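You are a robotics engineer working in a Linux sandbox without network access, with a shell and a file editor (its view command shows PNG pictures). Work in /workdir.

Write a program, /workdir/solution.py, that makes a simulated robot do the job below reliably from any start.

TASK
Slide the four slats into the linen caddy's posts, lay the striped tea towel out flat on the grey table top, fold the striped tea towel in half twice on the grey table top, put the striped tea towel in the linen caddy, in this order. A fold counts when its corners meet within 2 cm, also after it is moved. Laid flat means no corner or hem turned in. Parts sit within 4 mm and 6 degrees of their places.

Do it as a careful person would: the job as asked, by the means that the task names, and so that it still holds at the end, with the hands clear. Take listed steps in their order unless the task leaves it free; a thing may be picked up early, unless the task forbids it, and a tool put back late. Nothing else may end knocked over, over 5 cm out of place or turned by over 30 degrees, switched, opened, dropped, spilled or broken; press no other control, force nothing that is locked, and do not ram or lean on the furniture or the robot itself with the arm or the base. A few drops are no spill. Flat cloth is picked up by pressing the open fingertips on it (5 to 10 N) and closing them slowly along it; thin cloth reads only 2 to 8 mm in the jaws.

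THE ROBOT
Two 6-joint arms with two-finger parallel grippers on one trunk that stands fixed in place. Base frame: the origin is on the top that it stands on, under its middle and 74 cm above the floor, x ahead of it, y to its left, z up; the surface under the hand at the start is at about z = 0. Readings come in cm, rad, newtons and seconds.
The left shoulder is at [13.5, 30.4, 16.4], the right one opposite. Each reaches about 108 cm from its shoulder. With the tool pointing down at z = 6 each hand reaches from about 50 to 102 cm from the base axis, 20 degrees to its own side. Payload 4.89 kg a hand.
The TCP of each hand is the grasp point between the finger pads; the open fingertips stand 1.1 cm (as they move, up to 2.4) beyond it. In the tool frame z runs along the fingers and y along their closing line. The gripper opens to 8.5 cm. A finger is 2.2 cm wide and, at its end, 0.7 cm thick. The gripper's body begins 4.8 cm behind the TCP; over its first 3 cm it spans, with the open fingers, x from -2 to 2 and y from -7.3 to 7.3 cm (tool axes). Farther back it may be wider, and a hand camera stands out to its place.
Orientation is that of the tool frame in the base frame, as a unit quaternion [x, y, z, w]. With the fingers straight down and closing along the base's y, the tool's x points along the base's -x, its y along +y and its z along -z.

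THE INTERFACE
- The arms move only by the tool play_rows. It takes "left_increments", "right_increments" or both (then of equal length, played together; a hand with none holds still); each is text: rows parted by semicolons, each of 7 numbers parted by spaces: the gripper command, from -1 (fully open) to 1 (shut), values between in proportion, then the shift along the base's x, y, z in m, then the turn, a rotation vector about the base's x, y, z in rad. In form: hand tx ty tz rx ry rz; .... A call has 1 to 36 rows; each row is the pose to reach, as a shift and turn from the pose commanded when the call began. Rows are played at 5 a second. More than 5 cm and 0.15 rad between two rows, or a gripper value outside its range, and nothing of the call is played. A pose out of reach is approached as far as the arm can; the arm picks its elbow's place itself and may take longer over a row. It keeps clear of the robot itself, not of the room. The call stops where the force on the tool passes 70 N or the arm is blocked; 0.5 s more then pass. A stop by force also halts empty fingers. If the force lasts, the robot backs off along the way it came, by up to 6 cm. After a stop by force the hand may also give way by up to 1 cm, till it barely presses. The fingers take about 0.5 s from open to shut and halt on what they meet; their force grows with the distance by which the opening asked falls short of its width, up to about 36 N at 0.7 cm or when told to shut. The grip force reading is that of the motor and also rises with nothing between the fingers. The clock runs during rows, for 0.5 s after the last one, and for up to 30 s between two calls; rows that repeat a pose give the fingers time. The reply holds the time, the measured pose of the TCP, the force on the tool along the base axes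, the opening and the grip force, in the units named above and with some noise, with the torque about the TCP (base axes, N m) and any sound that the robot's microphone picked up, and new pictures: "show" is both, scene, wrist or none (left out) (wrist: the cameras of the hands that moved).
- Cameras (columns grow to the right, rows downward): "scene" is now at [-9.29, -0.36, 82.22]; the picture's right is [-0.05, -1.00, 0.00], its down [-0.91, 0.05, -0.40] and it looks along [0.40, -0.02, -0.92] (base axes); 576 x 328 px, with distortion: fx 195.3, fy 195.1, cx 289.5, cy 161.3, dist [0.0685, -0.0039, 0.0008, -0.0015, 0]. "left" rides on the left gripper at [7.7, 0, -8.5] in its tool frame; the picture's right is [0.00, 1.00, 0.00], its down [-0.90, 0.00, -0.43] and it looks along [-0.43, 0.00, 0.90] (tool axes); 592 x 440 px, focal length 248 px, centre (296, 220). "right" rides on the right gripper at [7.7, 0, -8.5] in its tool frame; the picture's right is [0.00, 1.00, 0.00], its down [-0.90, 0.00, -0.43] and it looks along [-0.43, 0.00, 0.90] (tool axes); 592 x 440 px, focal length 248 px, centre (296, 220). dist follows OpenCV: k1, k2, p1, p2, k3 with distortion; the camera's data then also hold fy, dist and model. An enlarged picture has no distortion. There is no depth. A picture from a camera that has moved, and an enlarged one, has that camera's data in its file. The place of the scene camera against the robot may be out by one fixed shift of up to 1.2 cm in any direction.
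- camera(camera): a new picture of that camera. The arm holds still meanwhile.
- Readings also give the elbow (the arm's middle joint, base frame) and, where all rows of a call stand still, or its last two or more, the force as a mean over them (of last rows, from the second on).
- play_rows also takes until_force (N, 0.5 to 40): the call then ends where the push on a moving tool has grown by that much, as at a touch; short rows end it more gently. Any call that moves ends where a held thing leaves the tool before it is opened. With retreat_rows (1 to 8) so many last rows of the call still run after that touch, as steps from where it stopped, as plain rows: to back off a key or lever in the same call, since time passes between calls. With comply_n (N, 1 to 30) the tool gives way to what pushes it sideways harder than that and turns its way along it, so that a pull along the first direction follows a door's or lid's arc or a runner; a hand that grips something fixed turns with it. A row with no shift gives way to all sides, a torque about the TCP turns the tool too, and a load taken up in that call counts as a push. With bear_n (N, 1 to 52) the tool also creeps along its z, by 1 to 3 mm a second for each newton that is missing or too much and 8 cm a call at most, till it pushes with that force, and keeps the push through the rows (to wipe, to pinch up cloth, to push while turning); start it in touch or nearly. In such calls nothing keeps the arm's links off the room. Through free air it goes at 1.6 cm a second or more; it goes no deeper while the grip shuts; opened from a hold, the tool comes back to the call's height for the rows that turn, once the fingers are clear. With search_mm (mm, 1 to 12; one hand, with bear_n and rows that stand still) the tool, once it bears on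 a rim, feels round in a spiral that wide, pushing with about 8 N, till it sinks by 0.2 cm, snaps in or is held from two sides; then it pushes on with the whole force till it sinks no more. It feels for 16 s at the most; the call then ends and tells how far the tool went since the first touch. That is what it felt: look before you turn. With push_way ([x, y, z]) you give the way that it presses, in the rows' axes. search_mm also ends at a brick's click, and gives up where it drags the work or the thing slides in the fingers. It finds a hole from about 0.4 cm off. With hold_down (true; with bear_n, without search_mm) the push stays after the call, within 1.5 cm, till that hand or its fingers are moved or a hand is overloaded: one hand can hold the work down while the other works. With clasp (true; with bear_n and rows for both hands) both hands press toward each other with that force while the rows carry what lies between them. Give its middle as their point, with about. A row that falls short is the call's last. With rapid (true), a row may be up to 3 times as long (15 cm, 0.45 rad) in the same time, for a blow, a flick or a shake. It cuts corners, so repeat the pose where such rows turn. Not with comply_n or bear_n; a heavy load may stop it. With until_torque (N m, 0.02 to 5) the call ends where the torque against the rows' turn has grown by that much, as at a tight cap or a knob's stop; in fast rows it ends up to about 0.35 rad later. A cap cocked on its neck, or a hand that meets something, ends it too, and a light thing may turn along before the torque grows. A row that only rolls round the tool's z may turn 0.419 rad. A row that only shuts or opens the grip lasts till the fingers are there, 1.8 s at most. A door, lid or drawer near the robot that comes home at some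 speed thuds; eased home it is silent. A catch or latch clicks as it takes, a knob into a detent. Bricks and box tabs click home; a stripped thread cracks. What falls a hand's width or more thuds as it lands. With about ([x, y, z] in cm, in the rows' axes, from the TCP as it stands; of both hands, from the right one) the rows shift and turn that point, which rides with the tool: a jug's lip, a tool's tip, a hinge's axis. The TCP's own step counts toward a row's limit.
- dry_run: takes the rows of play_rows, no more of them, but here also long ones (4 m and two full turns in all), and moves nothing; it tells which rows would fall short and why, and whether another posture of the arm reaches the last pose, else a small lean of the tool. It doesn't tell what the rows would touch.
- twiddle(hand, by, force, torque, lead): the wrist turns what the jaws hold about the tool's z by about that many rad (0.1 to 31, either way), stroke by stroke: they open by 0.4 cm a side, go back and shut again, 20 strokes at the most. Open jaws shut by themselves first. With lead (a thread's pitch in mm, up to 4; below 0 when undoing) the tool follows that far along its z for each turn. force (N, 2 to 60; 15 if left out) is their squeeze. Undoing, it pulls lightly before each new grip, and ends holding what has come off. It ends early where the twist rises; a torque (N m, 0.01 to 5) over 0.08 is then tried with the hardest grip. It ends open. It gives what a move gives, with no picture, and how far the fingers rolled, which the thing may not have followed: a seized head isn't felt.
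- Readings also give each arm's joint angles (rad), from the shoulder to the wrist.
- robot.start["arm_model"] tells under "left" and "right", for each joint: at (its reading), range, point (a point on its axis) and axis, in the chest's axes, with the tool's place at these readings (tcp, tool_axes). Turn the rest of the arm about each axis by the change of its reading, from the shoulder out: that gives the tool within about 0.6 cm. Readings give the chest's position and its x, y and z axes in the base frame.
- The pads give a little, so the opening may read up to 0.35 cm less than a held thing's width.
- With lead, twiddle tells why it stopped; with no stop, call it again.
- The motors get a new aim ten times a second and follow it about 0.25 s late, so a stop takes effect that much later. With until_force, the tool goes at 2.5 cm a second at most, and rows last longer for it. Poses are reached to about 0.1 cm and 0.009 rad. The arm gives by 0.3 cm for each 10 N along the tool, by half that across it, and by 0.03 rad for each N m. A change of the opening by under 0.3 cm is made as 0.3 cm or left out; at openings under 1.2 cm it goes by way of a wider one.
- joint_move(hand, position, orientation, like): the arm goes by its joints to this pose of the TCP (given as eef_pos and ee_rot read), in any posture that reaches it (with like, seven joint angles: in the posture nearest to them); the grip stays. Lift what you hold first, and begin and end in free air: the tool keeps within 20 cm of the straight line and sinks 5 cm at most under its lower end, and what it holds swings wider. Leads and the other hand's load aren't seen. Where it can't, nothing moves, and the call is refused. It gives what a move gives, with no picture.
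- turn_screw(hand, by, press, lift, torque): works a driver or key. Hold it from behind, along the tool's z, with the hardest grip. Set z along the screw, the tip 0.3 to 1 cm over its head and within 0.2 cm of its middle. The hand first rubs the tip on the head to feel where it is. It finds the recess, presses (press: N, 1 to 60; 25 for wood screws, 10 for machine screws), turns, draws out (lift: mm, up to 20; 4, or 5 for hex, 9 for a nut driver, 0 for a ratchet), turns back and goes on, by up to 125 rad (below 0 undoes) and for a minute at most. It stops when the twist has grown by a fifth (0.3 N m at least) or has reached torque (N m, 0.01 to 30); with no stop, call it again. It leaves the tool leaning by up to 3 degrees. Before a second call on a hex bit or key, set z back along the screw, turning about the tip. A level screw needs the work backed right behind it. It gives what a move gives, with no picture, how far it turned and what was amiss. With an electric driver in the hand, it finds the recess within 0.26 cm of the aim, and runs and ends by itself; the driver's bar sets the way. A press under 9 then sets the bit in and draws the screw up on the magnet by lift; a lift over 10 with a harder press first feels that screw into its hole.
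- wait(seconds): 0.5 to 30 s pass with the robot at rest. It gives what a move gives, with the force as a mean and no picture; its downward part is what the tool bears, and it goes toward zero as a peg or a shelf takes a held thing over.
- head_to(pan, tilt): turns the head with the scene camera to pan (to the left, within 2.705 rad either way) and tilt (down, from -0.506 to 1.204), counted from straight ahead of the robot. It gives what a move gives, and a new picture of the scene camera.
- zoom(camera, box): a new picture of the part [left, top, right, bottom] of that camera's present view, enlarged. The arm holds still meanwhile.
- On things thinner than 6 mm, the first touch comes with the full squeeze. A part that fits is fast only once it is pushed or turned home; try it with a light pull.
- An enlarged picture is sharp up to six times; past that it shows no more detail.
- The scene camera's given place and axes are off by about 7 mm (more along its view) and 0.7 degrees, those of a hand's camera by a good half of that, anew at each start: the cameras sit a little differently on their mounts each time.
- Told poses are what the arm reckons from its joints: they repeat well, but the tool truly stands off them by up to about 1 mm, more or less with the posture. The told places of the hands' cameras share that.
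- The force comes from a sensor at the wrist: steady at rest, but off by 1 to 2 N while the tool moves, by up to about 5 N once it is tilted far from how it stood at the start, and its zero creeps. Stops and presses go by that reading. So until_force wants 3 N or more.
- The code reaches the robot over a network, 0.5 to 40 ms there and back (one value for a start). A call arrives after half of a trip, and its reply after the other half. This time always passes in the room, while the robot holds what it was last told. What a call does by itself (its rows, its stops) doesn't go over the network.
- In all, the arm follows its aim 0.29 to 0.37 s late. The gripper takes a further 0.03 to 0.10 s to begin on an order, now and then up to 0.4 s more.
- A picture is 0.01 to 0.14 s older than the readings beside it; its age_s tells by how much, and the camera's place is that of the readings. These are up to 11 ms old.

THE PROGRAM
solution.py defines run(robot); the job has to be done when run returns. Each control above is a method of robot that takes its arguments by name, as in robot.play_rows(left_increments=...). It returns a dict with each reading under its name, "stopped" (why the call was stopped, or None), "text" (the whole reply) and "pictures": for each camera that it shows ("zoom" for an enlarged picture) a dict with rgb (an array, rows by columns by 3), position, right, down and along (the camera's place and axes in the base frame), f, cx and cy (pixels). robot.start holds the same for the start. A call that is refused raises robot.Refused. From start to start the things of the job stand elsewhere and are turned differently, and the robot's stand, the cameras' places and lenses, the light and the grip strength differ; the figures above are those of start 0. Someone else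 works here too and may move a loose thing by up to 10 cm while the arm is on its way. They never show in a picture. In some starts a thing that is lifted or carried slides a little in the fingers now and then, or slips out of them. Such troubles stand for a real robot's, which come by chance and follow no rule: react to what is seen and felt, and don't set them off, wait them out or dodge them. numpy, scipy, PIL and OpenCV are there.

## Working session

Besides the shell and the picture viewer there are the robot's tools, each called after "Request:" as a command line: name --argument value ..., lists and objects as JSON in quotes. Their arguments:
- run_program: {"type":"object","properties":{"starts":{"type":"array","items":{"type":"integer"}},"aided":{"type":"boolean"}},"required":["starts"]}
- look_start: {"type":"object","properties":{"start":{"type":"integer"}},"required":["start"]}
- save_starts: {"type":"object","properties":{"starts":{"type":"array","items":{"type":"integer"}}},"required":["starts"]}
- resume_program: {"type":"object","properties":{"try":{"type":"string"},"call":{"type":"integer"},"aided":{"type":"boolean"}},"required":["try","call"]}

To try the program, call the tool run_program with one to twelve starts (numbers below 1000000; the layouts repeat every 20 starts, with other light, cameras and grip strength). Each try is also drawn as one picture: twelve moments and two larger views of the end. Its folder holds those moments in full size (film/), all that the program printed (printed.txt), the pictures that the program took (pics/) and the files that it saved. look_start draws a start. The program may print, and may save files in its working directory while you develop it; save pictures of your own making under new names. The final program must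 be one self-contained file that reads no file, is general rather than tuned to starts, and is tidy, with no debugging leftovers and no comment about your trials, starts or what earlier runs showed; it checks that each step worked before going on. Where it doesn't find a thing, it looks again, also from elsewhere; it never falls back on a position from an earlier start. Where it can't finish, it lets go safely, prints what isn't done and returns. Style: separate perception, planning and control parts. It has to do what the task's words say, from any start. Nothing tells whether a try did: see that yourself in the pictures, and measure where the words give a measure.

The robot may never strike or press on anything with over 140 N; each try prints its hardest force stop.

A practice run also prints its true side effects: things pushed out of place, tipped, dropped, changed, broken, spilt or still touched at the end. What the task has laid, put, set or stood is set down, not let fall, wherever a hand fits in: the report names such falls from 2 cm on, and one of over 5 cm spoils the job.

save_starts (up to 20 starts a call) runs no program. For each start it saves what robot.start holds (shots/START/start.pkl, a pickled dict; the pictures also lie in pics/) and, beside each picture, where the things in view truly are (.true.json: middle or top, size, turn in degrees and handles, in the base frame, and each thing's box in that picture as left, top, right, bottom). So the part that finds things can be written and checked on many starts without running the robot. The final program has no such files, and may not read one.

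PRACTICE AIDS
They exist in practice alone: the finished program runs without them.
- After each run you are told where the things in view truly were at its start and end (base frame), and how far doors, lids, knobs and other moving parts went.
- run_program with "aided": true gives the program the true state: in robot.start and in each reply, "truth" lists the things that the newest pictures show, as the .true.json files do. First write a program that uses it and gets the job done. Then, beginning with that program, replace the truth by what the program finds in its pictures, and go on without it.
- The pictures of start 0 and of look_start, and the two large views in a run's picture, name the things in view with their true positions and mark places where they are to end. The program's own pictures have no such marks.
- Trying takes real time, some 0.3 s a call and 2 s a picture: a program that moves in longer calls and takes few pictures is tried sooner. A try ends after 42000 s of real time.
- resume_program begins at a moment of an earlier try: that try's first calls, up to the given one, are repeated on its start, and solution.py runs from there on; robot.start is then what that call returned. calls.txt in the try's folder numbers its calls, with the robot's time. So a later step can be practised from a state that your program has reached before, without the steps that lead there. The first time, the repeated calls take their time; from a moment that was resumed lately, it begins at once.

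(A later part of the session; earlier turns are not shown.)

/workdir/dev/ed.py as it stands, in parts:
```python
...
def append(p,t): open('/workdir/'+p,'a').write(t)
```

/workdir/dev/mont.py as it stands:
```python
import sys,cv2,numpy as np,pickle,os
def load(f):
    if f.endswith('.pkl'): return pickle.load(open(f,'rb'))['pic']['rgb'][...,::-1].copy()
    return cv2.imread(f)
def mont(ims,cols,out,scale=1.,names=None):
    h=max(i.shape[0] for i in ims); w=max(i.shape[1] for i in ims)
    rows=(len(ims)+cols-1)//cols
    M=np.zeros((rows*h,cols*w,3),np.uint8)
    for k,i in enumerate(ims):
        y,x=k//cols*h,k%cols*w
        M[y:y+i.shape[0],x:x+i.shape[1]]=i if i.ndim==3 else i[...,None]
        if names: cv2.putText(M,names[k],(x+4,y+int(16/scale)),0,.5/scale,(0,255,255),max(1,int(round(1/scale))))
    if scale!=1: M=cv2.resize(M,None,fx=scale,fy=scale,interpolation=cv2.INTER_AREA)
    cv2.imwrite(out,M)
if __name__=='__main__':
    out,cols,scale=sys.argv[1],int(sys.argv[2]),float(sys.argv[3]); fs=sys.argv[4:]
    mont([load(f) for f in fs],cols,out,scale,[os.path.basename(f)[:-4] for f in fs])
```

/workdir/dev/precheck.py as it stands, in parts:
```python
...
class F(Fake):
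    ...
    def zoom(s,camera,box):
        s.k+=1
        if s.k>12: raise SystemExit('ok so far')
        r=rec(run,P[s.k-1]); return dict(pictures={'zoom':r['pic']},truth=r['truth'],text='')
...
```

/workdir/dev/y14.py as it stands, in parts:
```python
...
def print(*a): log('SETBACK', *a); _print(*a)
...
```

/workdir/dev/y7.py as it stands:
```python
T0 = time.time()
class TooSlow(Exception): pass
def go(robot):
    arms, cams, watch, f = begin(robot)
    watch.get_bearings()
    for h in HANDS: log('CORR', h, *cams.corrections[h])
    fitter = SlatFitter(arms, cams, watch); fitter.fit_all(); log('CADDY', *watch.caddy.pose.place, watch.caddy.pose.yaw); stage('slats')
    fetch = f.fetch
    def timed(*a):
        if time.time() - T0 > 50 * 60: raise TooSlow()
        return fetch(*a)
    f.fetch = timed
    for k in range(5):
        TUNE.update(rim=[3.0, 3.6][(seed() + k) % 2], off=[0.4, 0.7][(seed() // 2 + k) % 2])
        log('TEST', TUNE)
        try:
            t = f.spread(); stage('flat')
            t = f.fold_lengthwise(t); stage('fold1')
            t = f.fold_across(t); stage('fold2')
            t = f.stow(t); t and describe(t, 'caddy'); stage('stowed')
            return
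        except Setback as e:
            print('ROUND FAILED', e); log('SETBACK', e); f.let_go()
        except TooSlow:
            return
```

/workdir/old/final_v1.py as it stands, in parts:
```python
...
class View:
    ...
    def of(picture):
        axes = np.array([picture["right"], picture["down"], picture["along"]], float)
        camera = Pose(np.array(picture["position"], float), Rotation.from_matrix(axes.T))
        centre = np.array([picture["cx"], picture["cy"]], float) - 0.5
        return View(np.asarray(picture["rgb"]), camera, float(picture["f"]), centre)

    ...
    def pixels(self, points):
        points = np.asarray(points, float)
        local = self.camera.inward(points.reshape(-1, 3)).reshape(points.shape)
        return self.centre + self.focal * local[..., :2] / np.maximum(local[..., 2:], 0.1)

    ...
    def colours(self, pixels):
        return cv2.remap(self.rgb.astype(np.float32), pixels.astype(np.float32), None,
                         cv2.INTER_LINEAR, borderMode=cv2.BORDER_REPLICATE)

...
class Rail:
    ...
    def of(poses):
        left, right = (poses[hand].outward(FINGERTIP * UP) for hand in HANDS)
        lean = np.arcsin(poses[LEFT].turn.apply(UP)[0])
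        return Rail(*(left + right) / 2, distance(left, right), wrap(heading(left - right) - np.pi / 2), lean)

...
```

View /workdir/v/a.png

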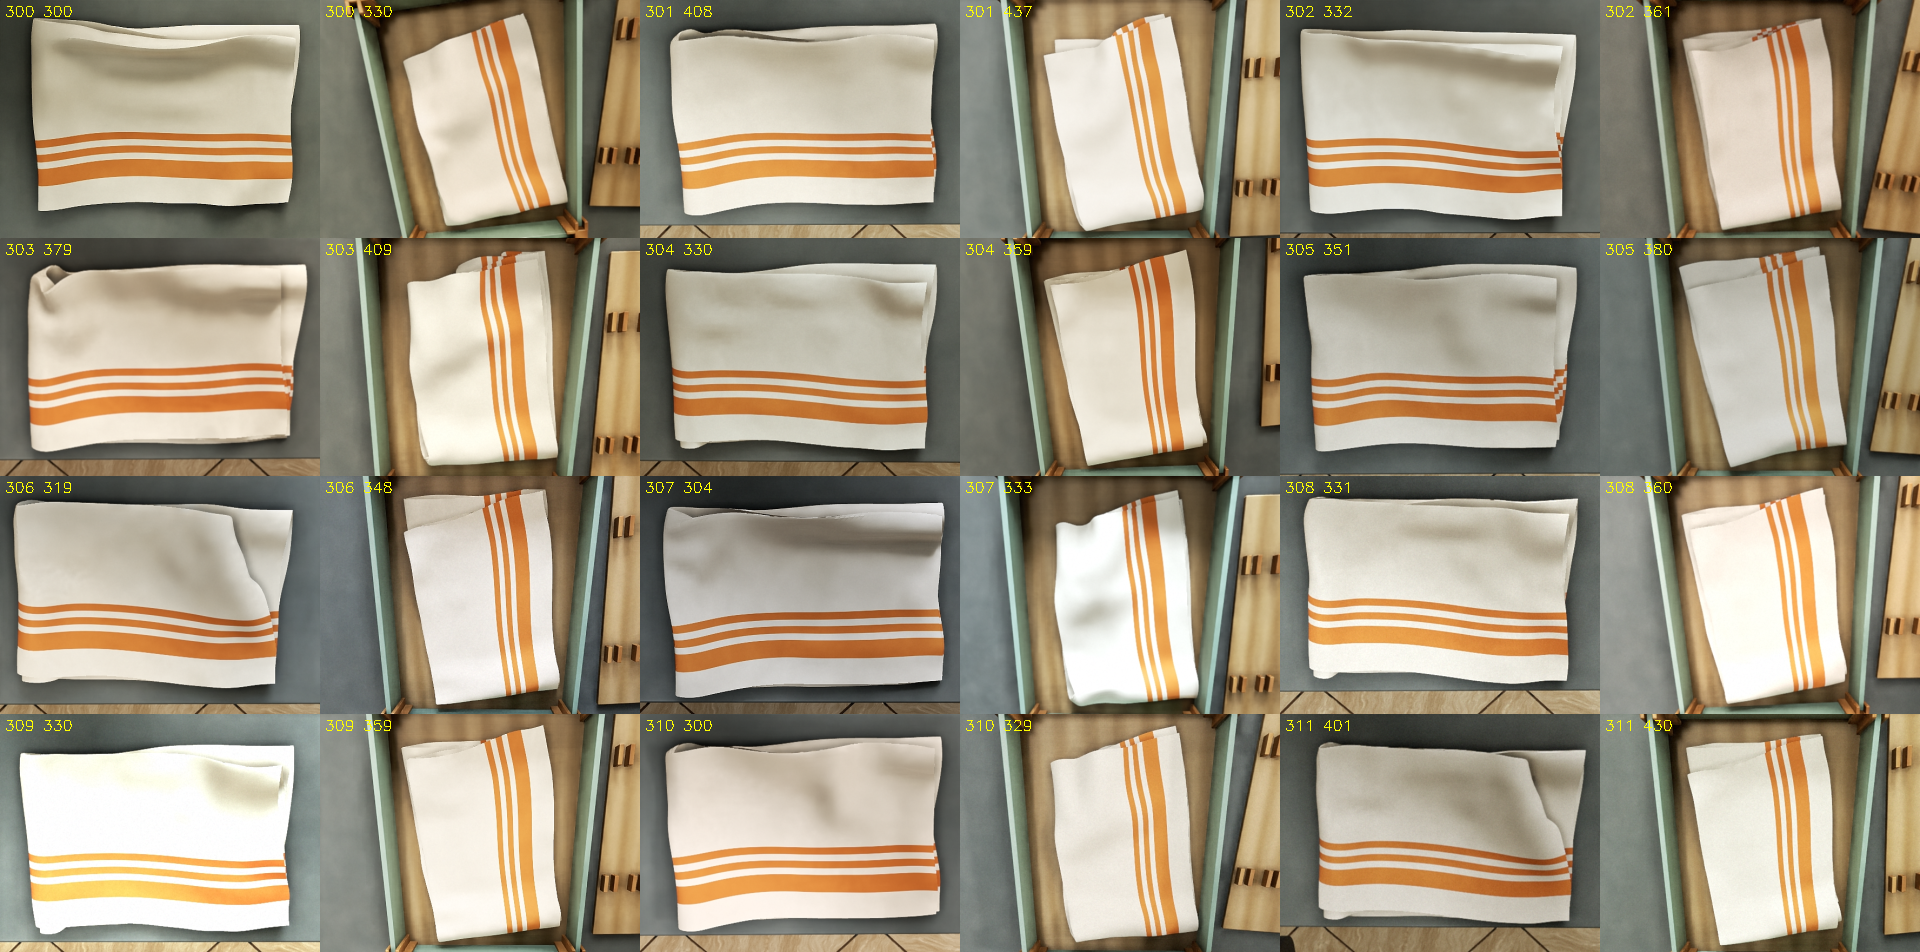

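```bash
cd /workdir; cat runs/095_start306/pics/319_zoom.json; echo; cat > dev/top.py <<'E'
import sys,glob,cv2,json,pickle,numpy as np,runpy
sys.path.insert(0,'/workdir/dev')
from mont import mont
S=runpy.run_path('/workdir/old/final_v1.py')
View=S['View']
def view_of(f):
    if f.endswith('.pkl'): return View.of(pickle.load(open(f,'rb'))['pic'])
    j=json.load(open(f[:-4]+'.json')); j['rgb']=cv2.imread(f)[...,::-1].copy(); return View.of(j)
def top(v,z,half=(11,15),px=16,c=None,grid=True):
    if c is None:
        d=v.camera.turn.apply(np.r_[(v.size/2-v.centre)/v.focal,1]); c=v.camera.place+d*(z-v.camera.place[2])/d[2]
    xs=c[0]+half[0]-np.arange(2*half[0]*px)/px; ys=c[1]+half[1]-np.arange(2*half[1]*px)/px
    P=np.stack(np.broadcast_arrays(xs[:,None],ys[None],z),-1)
    im=v.colours(v.pixels(P)).clip(0,255).astype(np.uint8)[...,::-1].copy()
    if grid: im[::2*px,::2*px]=im[1::2*px,::2*px]=im[::2*px,1::2*px]=im[1::2*px,1::2*px]=(255,0,0)
    return im
if __name__=='__main__':
    ims=[];names=[];k=int(sys.argv[2])
    for d in sorted(glob.glob(f'runs/{sys.argv[1]}_*')):
        z=sorted(glob.glob(d+'/pics/*zoom.png'))
        ims.append(top(view_of(z[k]),1.0 if k==-4 else 1.8,(10,14) if k==-4 else (15,12),17)); names.append(d[-3:])
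    mont(ims,4,sys.argv[3],1.,names)
E
python3 dev/top.py 095 -4 v/a.png; python3 dev/top.py 095 -1 v/b.png; python3 - <<'E'
import pickle,glob
f=sorted(glob.glob('/workdir/runs/088_start214/snap*'))[-1]
d=pickle.load(open(f,'rb'))
print([t for t in d['truth'] if 'own_corners' in t])
E
```

```text
{"position": [39.78, -33.57, 53.93], "right": [0.0049, 1.0, 0.0038], "down": [0.9519, -0.0058, 0.3063], "along": [0.3063, 0.0021, -0.9519], "f": 1201.0, "cx": 393.0, "cy": 227.3, "age_s": 0.04}
[{'name': 'striped tea towel', 'centre': [50.5, 8.2, 1.5], 'corners': [[41.8, -0.9, 2.3], [62.0, 1.1, 0.9], [60.1, 18.0, 1.4], [38.0, 13.2, 0.9]], 'top_z': 3.2, 'own_corners': [[38.8, 13.3, 1.2], [38.6, 14.1, 1.3], [38.0, 13.2, 0.9], [38.5, 13.3, 1.1]], 'lies_open': 0.26}]
```

View /workdir/v/a.png

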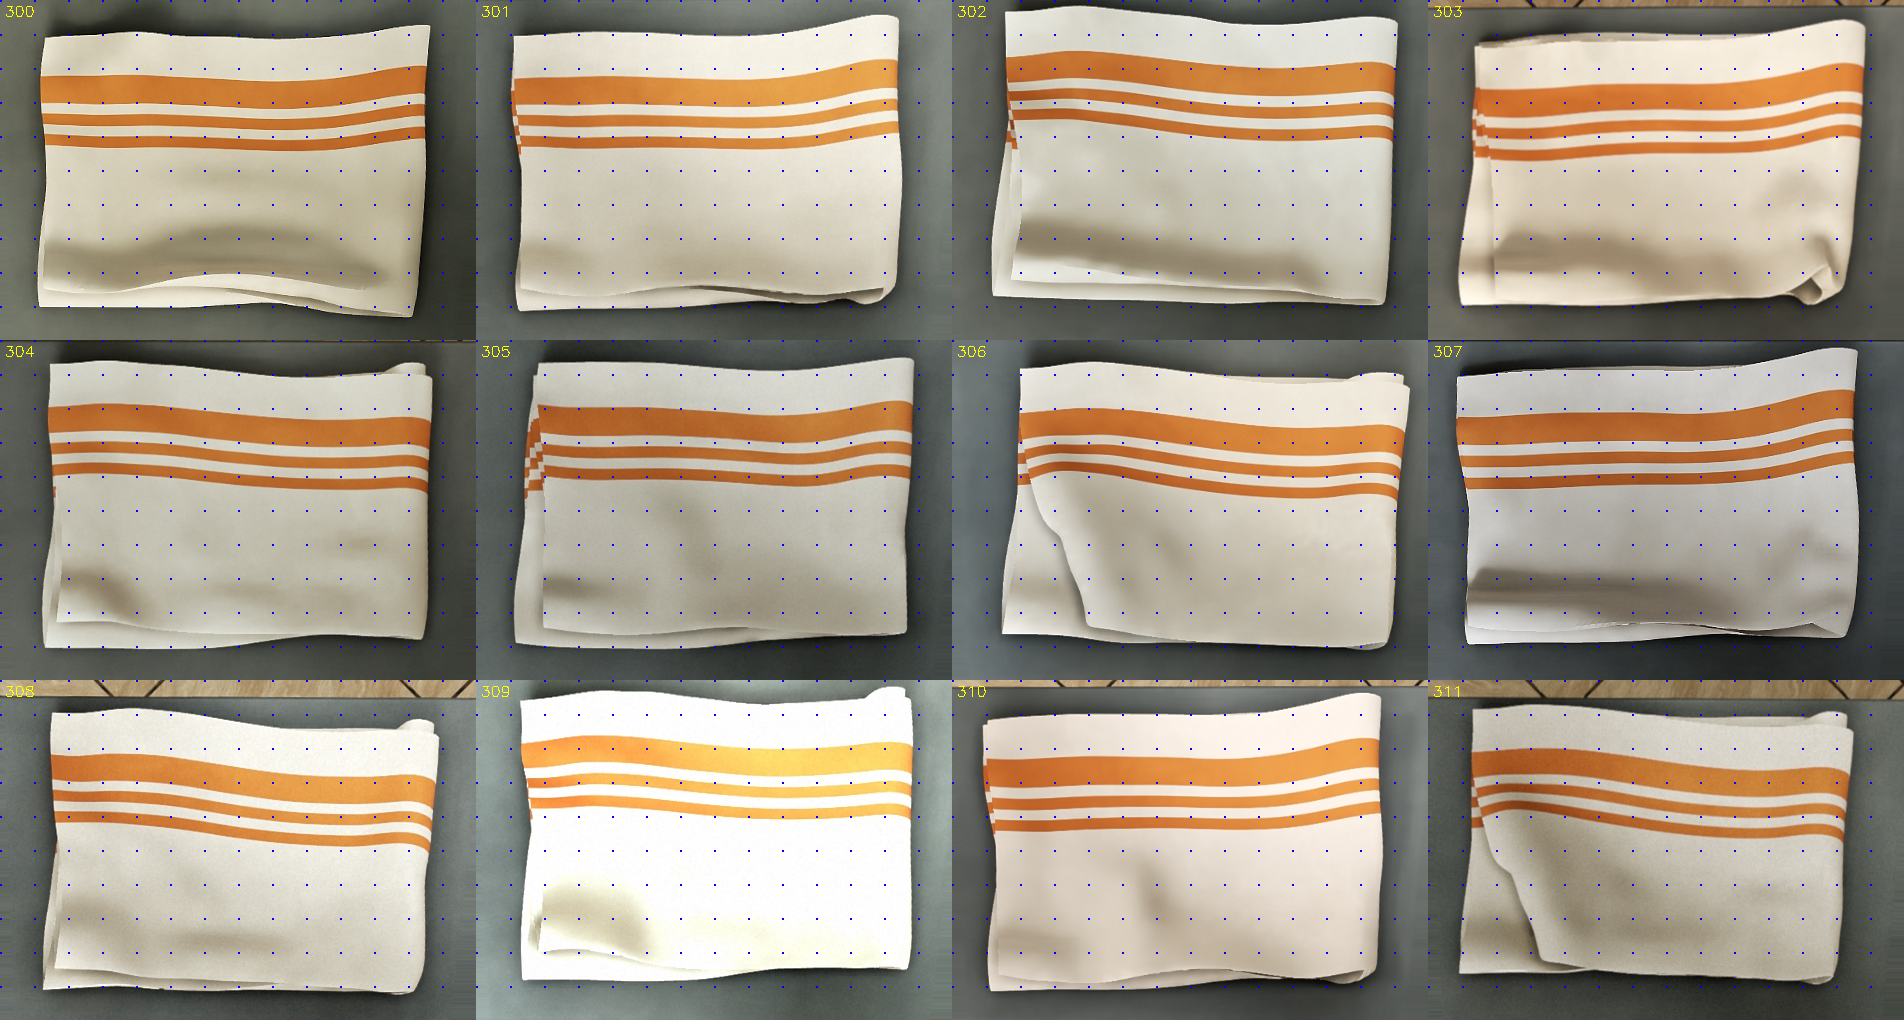

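View /workdir/v/b.png

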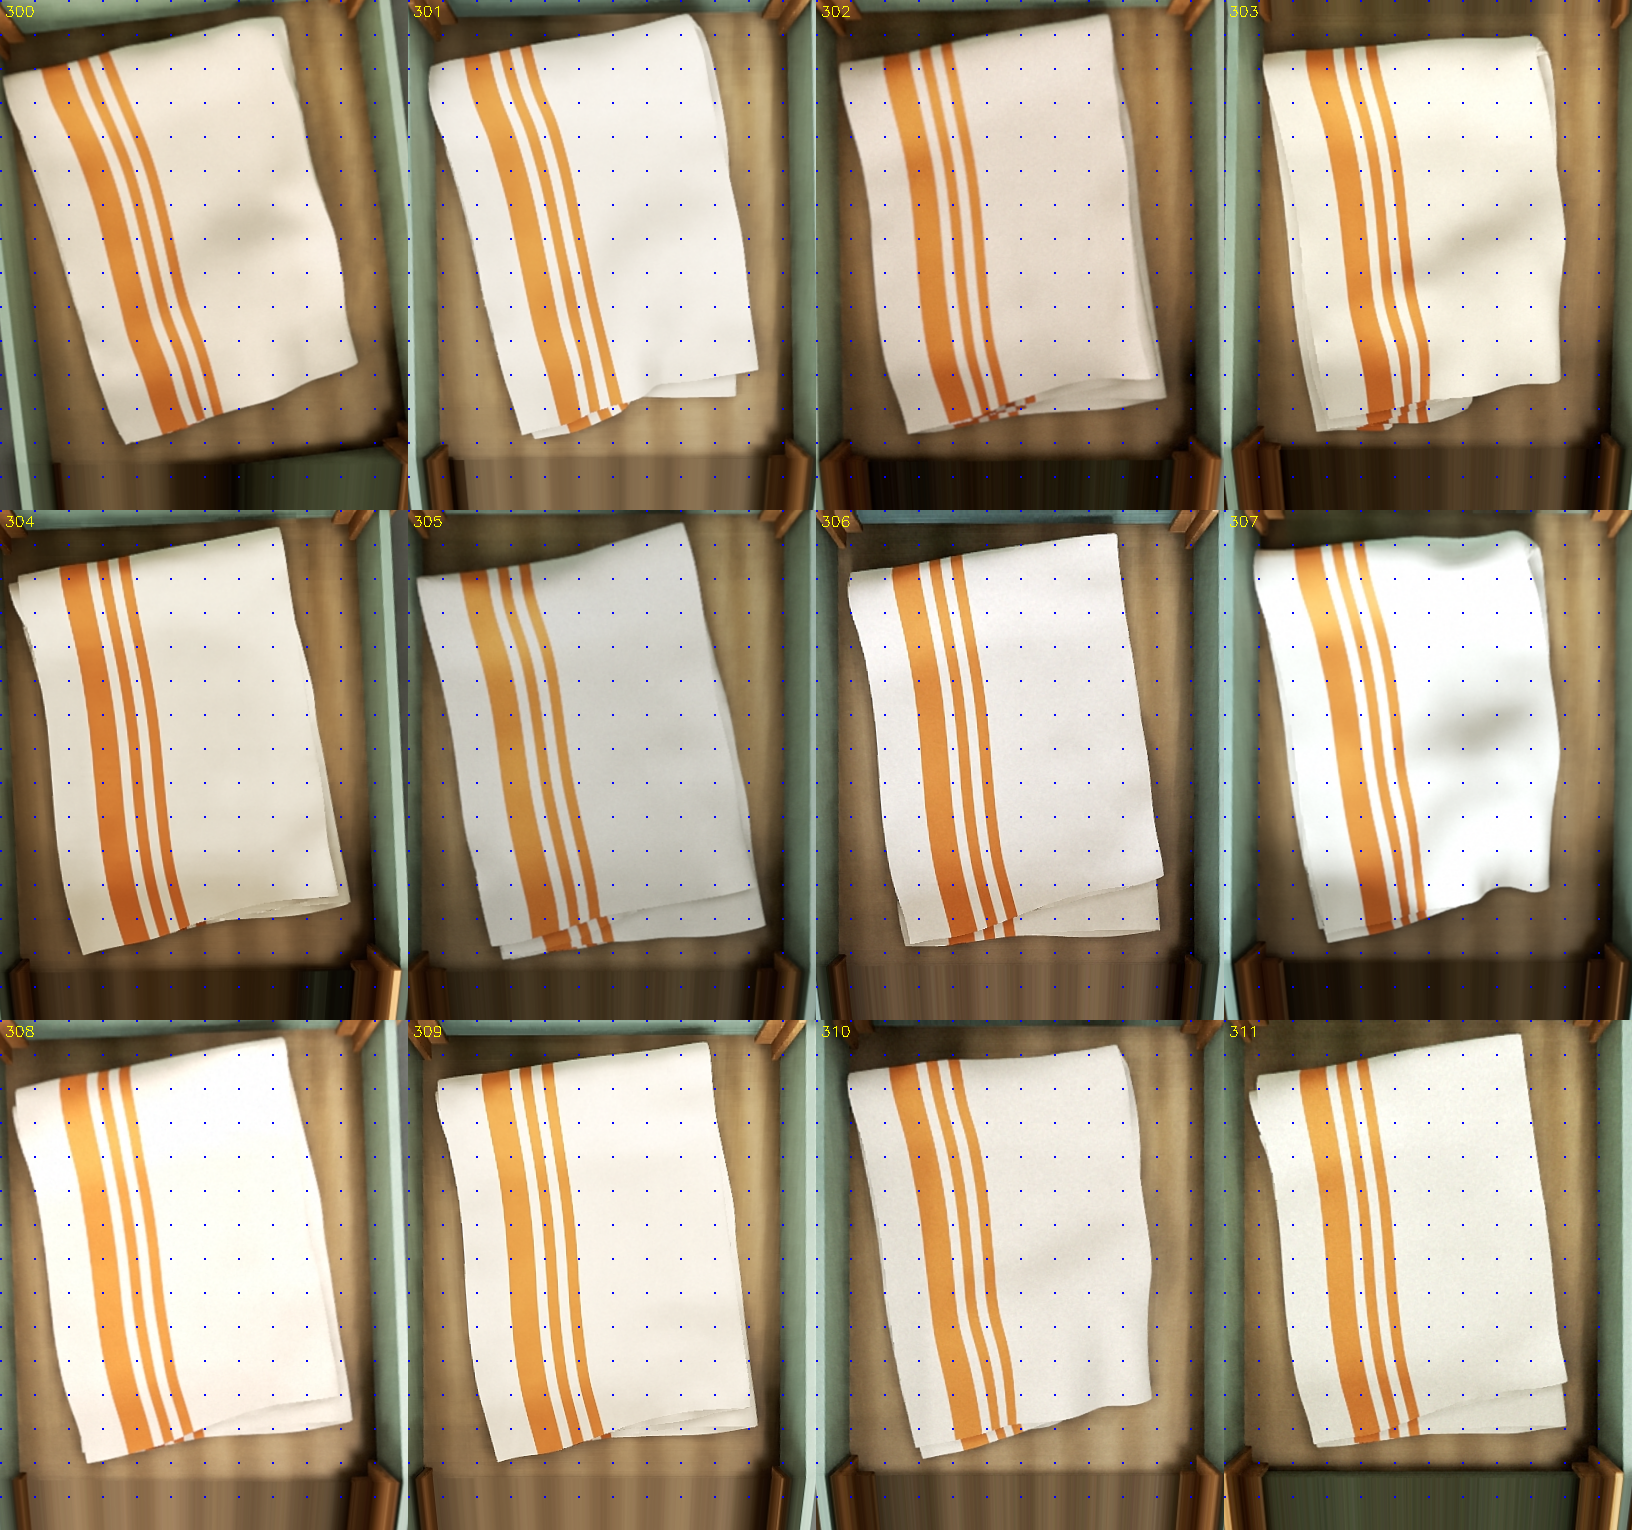

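```bash
cd /workdir; ls -ld --time-style=full-iso runs/07[5-9]* runs/08[0-6]* runs/089* runs/09[0134]* | awk '{print $7,$9}' | cut -c1-8,19-; for d in runs/088_*; do echo $d $(grep STAGE $d/log.txt | awk '{print $2":"$3}'); done; cat dev/y12.py | head -40; grep -l "stage('slats')" dev/y*.py; cat dev/lg.sh
```

```text
19:47:31 runs/075_start190
19:49:01 runs/075_start191
19:49:59 runs/075_start192
19:09:52 runs/075_start193
19:08:44 runs/075_start194
19:44:11 runs/075_start195
19:47:21 runs/075_start196
19:08:16 runs/075_start197
19:44:32 runs/075_start198
19:09:05 runs/075_start199
19:45:48 runs/075_start200
19:46:15 runs/075_start201
20:22:28 runs/076_start195
20:26:10 runs/077_start195
20:29:15 runs/078_start195
20:34:54 runs/079_start195
20:37:27 runs/080_start195
20:40:06 runs/081_start195
20:43:38 runs/082_start195
20:46:17 runs/083_start195
20:49:01 runs/084_start195
20:52:36 runs/085_start195
20:55:17 runs/086_start195
22:44:11 runs/089_start216
22:51:42 runs/090_start216
22:58:02 runs/091_start216
00:28:57 runs/093_start227
00:41:50 runs/094_start227
runs/088_start214 slats:132 flat:210 fold1:223 fold2:265 stowed:292
runs/088_start215 slats:132 flat:268 fold1:281 fold2:323 stowed:350
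runs/088_start216
runs/088_start217 slats:120 flat:287 fold1:299 fold2:341 stowed:368
runs/088_start218 slats:135 flat:204 fold1:218 fold2:260 stowed:287
runs/088_start219 slats:138 flat:209 fold1:220 fold2:256 stowed:283
runs/088_start220 slats:167 flat:290 fold1:301 fold2:343 stowed:370
runs/088_start221
runs/088_start222 slats:144 flat:217 fold1:228 fold2:264 stowed:291
runs/088_start223 slats:144 flat:239 fold1:252 fold2:294 stowed:321
runs/088_start224 slats:132 flat:203 fold1:215 fold2:258 stowed:285
runs/088_start225 slats:177 flat:270 fold1:281 fold2:317 stowed:344
T0 = time.time()
class TooSlow(Exception): pass
def minutes(): return (time.time() - T0) / 60
_rim = rim_height
def rim_height(views, corner):
    c = true_corners(SPY[0]); z = c[np.argmin(np.linalg.norm(c[:, :2] - corner.place, axis=1)), 2]; h = _rim(views, corner)
    log('RIMH', z, round(h, 2))
    return h
trace(None, 'stripes_run_through'); trace(Towel, 'lies_folded')
def staged(name, tag):
    f = getattr(TowelFolder, name)
    def traced(self, *a):
        if name == 'spread': log('TEST', dict(pat=seed() % 3 > 0))
        t = f(self, *a)
        if name == 'stow' and t: describe(t, 'caddy')
        stage(tag); return t
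    setattr(TowelFolder, name, traced)
for a in (('spread', 'flat'), ('fold_lengthwise', 'fold1'), ('fold_across', 'fold2'), ('stow', 'stowed')): staged(*a)
_pat = ClothHands.pat
def pat(self, *a):
    if seed() % 3 > 0:
        self.arms.rest(); log('TEST prepat [0 0 0]'); SPY[1].look(RIGHT, SPY[1].arms.pose(RIGHT).outward(block((-1, 0), (8, 7), 0.1) + [0, 0, 3])); _pat(self, *a)
ClothHands.pat = pat
_print = print
def print(*a): log('SETBACK', *a); _print(*a)
def go(robot):
    arms, cams, watch, f = begin(robot)
    keep_trying(watch.get_bearings, watch.stand_back, 3, "the caddy can't be located")
    for h in HANDS: log('CORR', h, *cams.corrections[h])
    fitter = SlatFitter(arms, cams, watch); fitter.fit_all(); log('CADDY', *watch.caddy.pose.place, watch.caddy.pose.yaw); stage('slats')
    fetch = f.fetch
    def timed(*a):
        if minutes() > 55: raise TooSlow()
        return fetch(*a)
    f.fetch = timed
    try: _print('flaws', f.put_away())
    except TooSlow: _print('cut off')
    watch.stand_back()
dev/y1.py
dev/y11.py
dev/y12.py
dev/y13.py
dev/y2.py
dev/y3.py
dev/y4.py
dev/y5.py
dev/y7.py
#!/bin/bash
# lg.sh run from to
awk -v a=$2 -v b=$3 '/^#/{n=substr($1,2)+0} n>=a&&n<=b' /workdir/runs/$1/log.txt | grep -v "peek" | sed 's/ T\[[^]]*\]//g; s/stopped in row//; s/the force on the tool changed.*//' | cut -c1-${4:-210}
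```

```bash
cd /workdir; cat > dev/packs.py <<'E'
import sys,glob,re
sys.path.insert(0,'/workdir/dev')
from top import *
def snaps(run):
    for d in sorted(glob.glob(f'/workdir/runs/{run}_*')):
        for l in open(d+'/log.txt'):
            m=re.match(r'#(\d+) PIC (\w+) .*stripes_show',l)
            if m: yield d,int(m.group(1)),m.group(2)
if __name__=='__main__':
    for hand,out in (('right','a'),('left','b')):
        ims=[];names=[]
        for run in sys.argv[1:]:
            for d,n,h in snaps(run):
                if h==hand:
                    ims.append(top(view_of(d+'/snap_%03d.pkl'%n),1.0 if h=='right' else 1.8,(10,14) if h=='right' else (15,12),11)); names.append(d.split('/')[-1].replace('start','')+' %d'%n)
        if ims: mont(ims,6 if hand=='right' else 7,f'/workdir/v/{out}.png',1.,names)
E
python3 dev/packs.py 087 088
```

```text
(no output)
```

View /workdir/v/a.png

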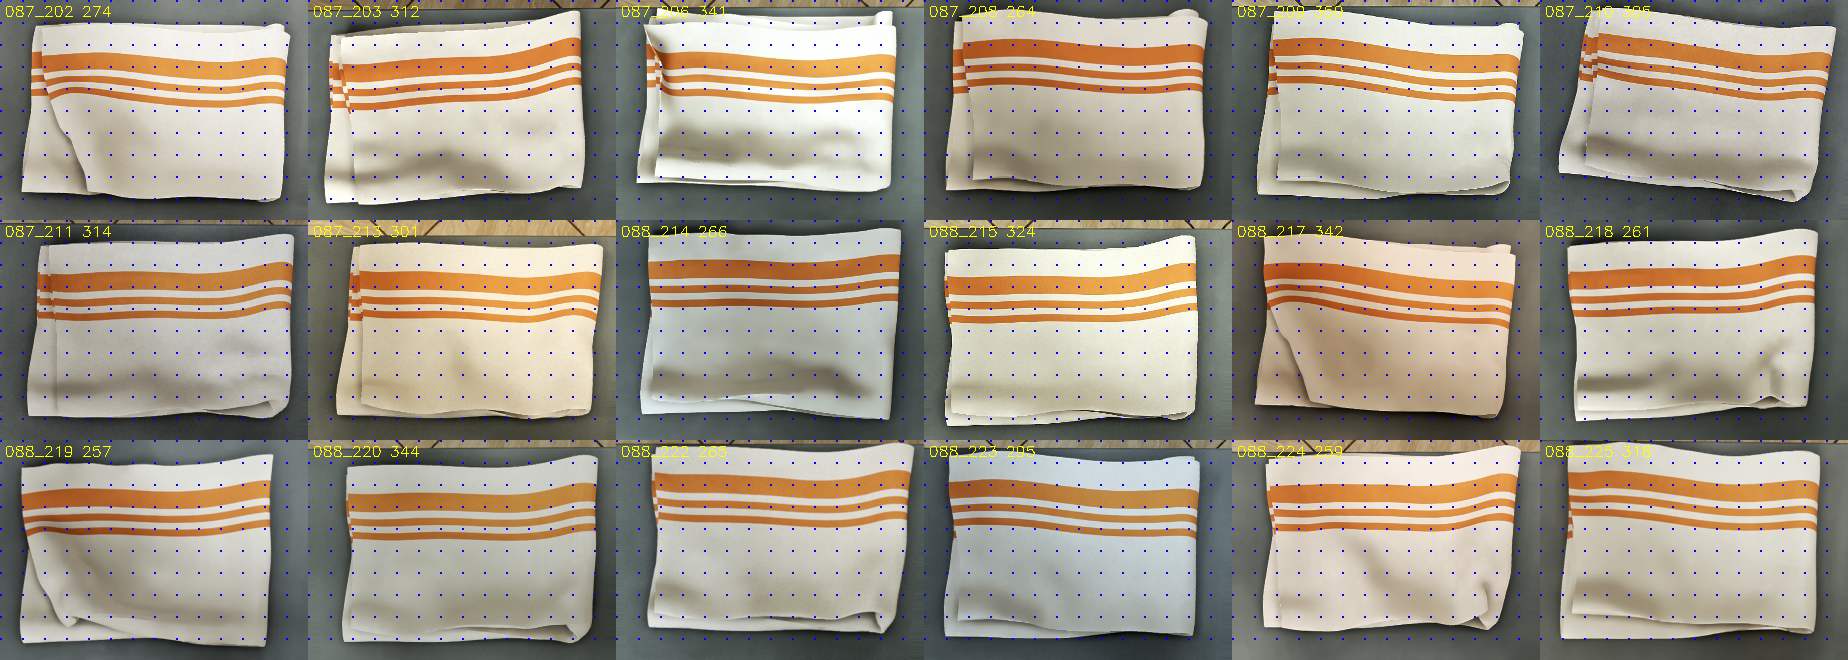

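View /workdir/v/b.png

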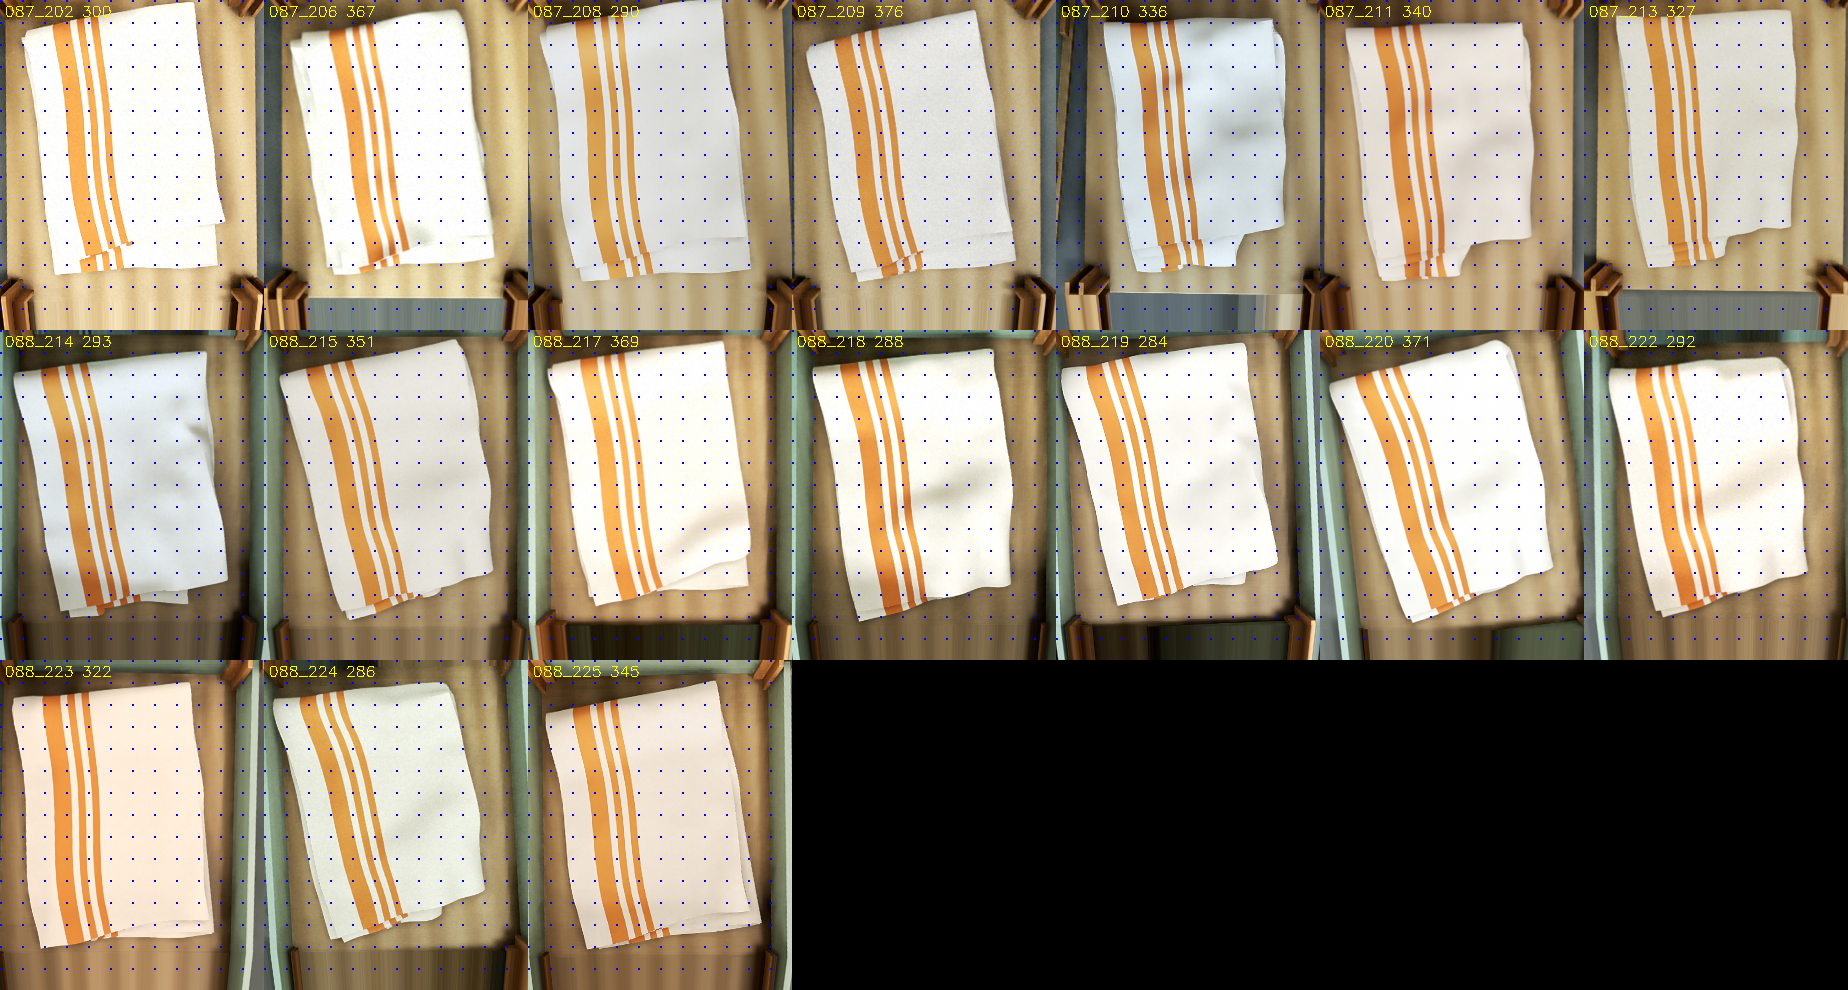

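```bash
cd /workdir; ls old; grep -l "def stow\|stow" dev/*.py old/* | xargs ls -ltr --time-style=+%H:%M | awk '{print $6,$7,$5}' | tr '\n' ';'; echo; grep -h -A1 "def stow" dev/*.py old/*.py old/*/*.py 2>/dev/null | sort | uniq -c | sort -rn | head -20; grep -h "^TEST" runs/0[3-7]*/log.txt | grep "{" | sed 's/[-0-9.]\+/N/g' | sort | uniq -c | sort -rn | head -30
```

```text
final_v1.py
src_v1
src_v10
src_v11
src_v12
src_v13
src_v2
src_v3
src_v4
src_v5
src_v6
src_v7
src_v8
src_v9
20:46 dev/base8.py 8072;20:51 dev/base9.py 7981;21:15 dev/base10.py 8623;22:26 dev/base11.py 7615;23:05 dev/base12.py 9374;23:05 dev/x7.py 9676;23:22 dev/x5.py 2119;01:13 dev/y1.py 1322;02:23 dev/e8.py 9761;02:23 dev/y2.py 1627;03:13 dev/t23.py 1238;03:14 dev/y3.py 1726;07:01 dev/t27.py 419;07:20 dev/y5.py 3195;07:20 dev/smoke.py 2328;08:36 dev/t30.py 923;10:31 dev/e1.py 11771;11:53 dev/y8.py 267;13:49 dev/e.py 6173;14:56 dev/smoke7.py 825;14:59 dev/y7.py 991;16:02 dev/t44.py 525;16:03 dev/t45.py 1830;17:11 dev/t47.py 1704;17:41 dev/y11.py 2144;18:44 dev/t55.py 1026;18:46 dev/y12.py 1664;18:46 dev/smoke8.py 904;19:53 dev/seq.py 1708;20:59 dev/y13.py 2667;21:56 dev/t64.py 448;00:44 old/final_v1.py 97406;
     20 --
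     13     def stow(self, pack):
     12         """Turn the folded towel round, take its open end and draw it over the caddy's far wall onto the floor."""
      3     arms, caddy = self.arms, self.watch.caddy.pose
      2 def stowE(self):
      2 def stowB(self, towel):
      2 def stow(self, towel):
      2     arms, e, caddy = self.arms, self.room.right, self.watch.caddy.pose
      1     def stow(self, towel):
      1     def stow(self, corner):
      1     arms, caddy, c = self.arms, self.watch.caddy.pose, towel.oblong()
      1         """Carry the folded towel by its open end and draw it over the caddy's far wall onto its floor."""
      1         """Carry the folded towel by its hems, turn it lengthwise to the caddy and lay it in."""
      1         """Carry the folded towel by its fold and draw it over the caddy's near wall onto its floor."""
     55 TEST {'aside': N, 'stow_aside': N, 'over': N, 'z': N, 'lean': N, 'depth': N, 'anchor': N, 'reach': N, 'open': N}
     22 TEST {'aside': N, 'over': N, 'stow_aside': N, 'low': N, 'wide': N}
     21 TEST {'aside': N, 'sway': N, 'stow_aside': N, 'over': N}
     21 TEST {'aside': N, 'stow_aside': N, 'over': N, 'inset': N, 'bend': N}
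     17 TEST {'aside': N, 'stow_aside': N, 'over': N, 'rim': N, 'off': N}
     12 TEST {'pat': True}
     12 TEST {'aside': N, 'stow_aside': N, 'over': N, 'off': N, 'tip': N, 'wide': N, 'bank': N, 'early': N, 'inset': N, 'bend': N}
     12 TEST {'aside': N, 'overhang': N, 'level': N, 'sway': N}
     12 TEST {'aside': N, 'bank': N, 'slack': N, 'stow_aside': N, 'over': N}
     12 TEST N {'aside': N, 'sway': N, 'stow_aside': N}
      7 TEST {'pat': False}
      5 TEST {'aside': N, 'over': N, 'stow_aside': N, 'low': N, 'keep': N, 'last': 'B', 'trials': ''}
      4 TEST {'aside': N, 'over': N, 'stow_aside': N, 'low': N, 'keep': N, 'last': 'C', 'trials': ''}
      2 TEST {'aside': N, 'over': N, 'stow_aside': N, 'low': N, 'keep': N, 'last': 'C', 'trials': 'CDEFAB'}
      2 TEST {'aside': N, 'over': N, 'stow_aside': N, 'low': N, 'keep': N, 'last': 'C', 'trials': 'ABCDEF'}
      2 TEST {'aside': N, 'over': N, 'stow_aside': N, 'low': N, 'keep': N, 'last': 'B', 'trials': 'FABCDE'}
      2 TEST {'aside': N, 'over': N, 'stow_aside': N, 'low': N, 'keep': N, 'last': 'B', 'trials': 'DEFABC'}
      2 TEST {'arch': [(N, N, N, N), (N, N, N, N), (N, N, N, N), (N, N, N, N), (N, N, N, N), (N, N, N, N), (N, N, N, N), (N, N, N, N)]}
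      1 TEST {'aside': N, 'over': N, 'stow_aside': N, 'low': N, 'keep': N, 'last': 'C', 'trials': 'BCDEFA'}
      1 TEST {'aside': N, 'over': N, 'stow_aside': N, 'low': N, 'keep': N, 'last': 'B', 'trials': 'EFABCD'}
      1 TEST {'arch': [(N, N, N, N, N), (N, N, N, N, N), (N, N, N, N, N), (N, N, N, N, N), (N, N, N, N, N), (N, N, N, N, N), (N, N, N, N), (N, N, N, N)]}
      1 TEST {'arch': [(N, N, N, N), (N, N, N, N), (N, N, N, N), (N, N, N, N), (N, N, N, N), (N, N, N, N), (N, N, N, N)]}grep: old/src_v1: Is a directory
grep: old/src_v10: Is a directory
grep: old/src_v11: Is a directory
grep: old/src_v12: Is a directory
grep: old/src_v13: Is a directory
grep: old/src_v2: Is a directory
grep: old/src_v3: Is a directory
grep: old/src_v4: Is a directory
grep: old/src_v5: Is a directory
grep: old/src_v6: Is a directory
grep: old/src_v7: Is a directory
grep: old/src_v8: Is a directory
grep: old/src_v9: Is a directory
```

```bash
cd /workdir; grep -l "by its fold and draw" -r old dev; grep -h -A16 "by its fold and draw" -r old | head -30; cat dev/seq.py; grep -n "peek" dev/y11.py dev/y7.py dev/y5.py | cut -c1-200; grep -c "TEST hanging" runs/0[4-7]*/log.txt | grep -v ":0" | cut -c6-8 | uniq -c; sed -n 1,200p src/70_survey.py | grep -n "def \|class " ; grep -h "find_room Room" runs/088*/log.txt | cut -c1-120
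```

```text
old/src_v3/74_towel.py
        """Carry the folded towel by its fold and draw it over the caddy's near wall onto its floor."""
        arms, hands, edge = self.arms, self.hands, self.room.right
        hold, depth = self.take_overhang(self.slide_to_edge(pack))
        hands.carry(Hold(hold.x, edge + 5.0, 10.0, 0.6), Hold(hold.x, edge + 12.0, 29.0))
        peek('hanging')
        caddy = self.watch.caddy.pose
        yaw = wrap(caddy.yaw, np.pi)

        def over(along, height, tilt=0.0):
            return Hold(*caddy.place + spin(yaw).apply([along, 0.0, height]), tilt, yaw + np.pi / 2)

        hands.carry(over(-18.0, 29.0), step=3.0)
        arms.rest()
        hands.carry(over(-17.0, 23.0), over(-7.0, 19.0, 0.3), over(0.0, 12.0, 0.5), step=2.0)
        peek('wall')
        hands.carry(over(3.0, 7.0, 0.5), over(7.0, 3.5, 0.3), over(9.0, 2.4, 0.15), step=1.5)
        peek('in')
"""Compact story of each run: looks, actions, setbacks."""
import sys, re, glob, ast
import numpy as np
for run in sorted(glob.glob('/workdir/runs/'+sys.argv[1]+'*')):
    out=[]; last=None; z=None; op=''
    for l in open(run+'/log.txt'):
        m=re.match(r'#(\d+) t=([\d.]+) (\S+)',l)
        if m:
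            n,t,who=m.groups()
            for a in ('take_flat','take_hem','take_up','take_out','let_go','fold_lengthwise','fold_across','stow'):
                if a in who and a!=last:
                    if a=='let_go': out.append('!'+op)
                    else: out.append(a.replace('take_','').replace('fold_','').upper())
                    last=a
            ops=re.findall(r'op([\d.]+)',l)
            if ops and 'let_go' not in who: op='/'.join(ops)
        elif l.startswith('#') and 'PIC' in l and '([[' in l:
            c=np.array(ast.literal_eval(l[l.index('([['):])[0]); n=l.split()[0][1:]
        elif l.startswith('TOWEL'):
            a=float(re.search(r'area ([\d.]+)',l).group(1)); s=np.array(re.search(r'size \[([^\]]*)\]',l).group(1).split(),float); u=float(re.search(r'uneven ([\d.]+)',l).group(1))
            if a>0.9:
                near=c[np.argsort(c[:,0])[:2]]; near=near[np.argsort(-near[:,1])]
                mis=np.abs(s-[30.8,46]*2).max()
                out.append('[#%s %s z%.1f,%.1f]'%(n,'flat' if mis<1.3 and u<1.9 and a>0.96 else 'a%.2f m%.1f u%.1f'%(a,mis,u),*near[:,2]))
            else: out.append('[%.2f]'%a)
            last=None if last!='take_up' else last
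        elif l.startswith('SETBACK'): out.append('SB:'+l[8:40].strip())
    print(run[-3:],'t=%s'%t,re.sub(r'(OUT !\S+ )+','OUT ',' '.join(out)).replace('LENGTHWISE','F1').replace('ACROSS','F2'))
dev/y5.py:12:def peek(tag=''):
dev/y5.py:22:        arms.lead(*holds[:-2], step=2.2); peek('mid' + name)
dev/y5.py:23:        arms.lead(*holds[-2:], step=2.2); peek('arch' + name)
      7 057
      3 058
     10 059
      7 065
     10 067
      1 068
      8 071
      9 073
13:class CaddyWatch:
16:    def __init__(self, arms, cameras):
22:    def get_bearings(self):
30:    def stand_back(self):
33:    def seated(self, caddy=None):
36:    def overview(self):
40:    def view_from(self, hand, pose, points):
45:    def search(self):
54:    def turned_like_before(self, caddy):
58:    def surroundings(self):
61:    def sighting(self, view, freedom, least=0.75):
73:    def viewpoints(self, hand):
81:    def calibrate(self, hand):
93:    def measure(self, hand=LEFT, aside=0.0):
105:    def check_slats(self):
119:    def beside(self, slat):
122:    def missing(self):
126:    def inspect(self, place, yaw):
147:    def take_stock(self, last_seen=None):
  > find_room Room(71.425, -70.725, BP([50.33  7.42 -0.  ] y0.02)[0. 0.]) (0.0s)
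  > find_room Room(66.625, -70.575, BP([45.4   7.63 -0.  ] y0.03)[0. 0.]) (0.0s)
  > find_room Room(66.775, -70.725, BP([45.5   7.42 -0.  ] y0.06)[-0.  0.]) (0.0s)
  > find_room Room(66.625, -70.575, BP([45.55  7.54 -0.  ] y-0.00)[0. 0.]) (0.0s)
  > find_room Room(66.625, -70.725, BP([49.15  6.64 -0.  ] y3.05)[-0.  0.]) (0.0s)
  > find_room Room(66.475, -60.825, BP([49.25 15.68 -0.  ] y6.94)[-0.  0.]) (0.0s)
  > find_room Room(66.475, -70.575, BP([46.71  7.62 -0.  ] y0.62)[-0.  0.]) (0.0s)
  > find_room Room(66.625, -70.725, BP([46.61  8.1  -0.  ] y-1.08)[-0.  0.]) (0.0s)
  > find_room Room(71.575, -60.675, BP([54.16 16.87 -0.  ] y2.53)[-0.  0.]) (0.0s)
  > find_room Room(66.775, -70.725, BP([45.38  7.11 -0.  ] y0.88)[-0.  0.]) (0.0s)
```

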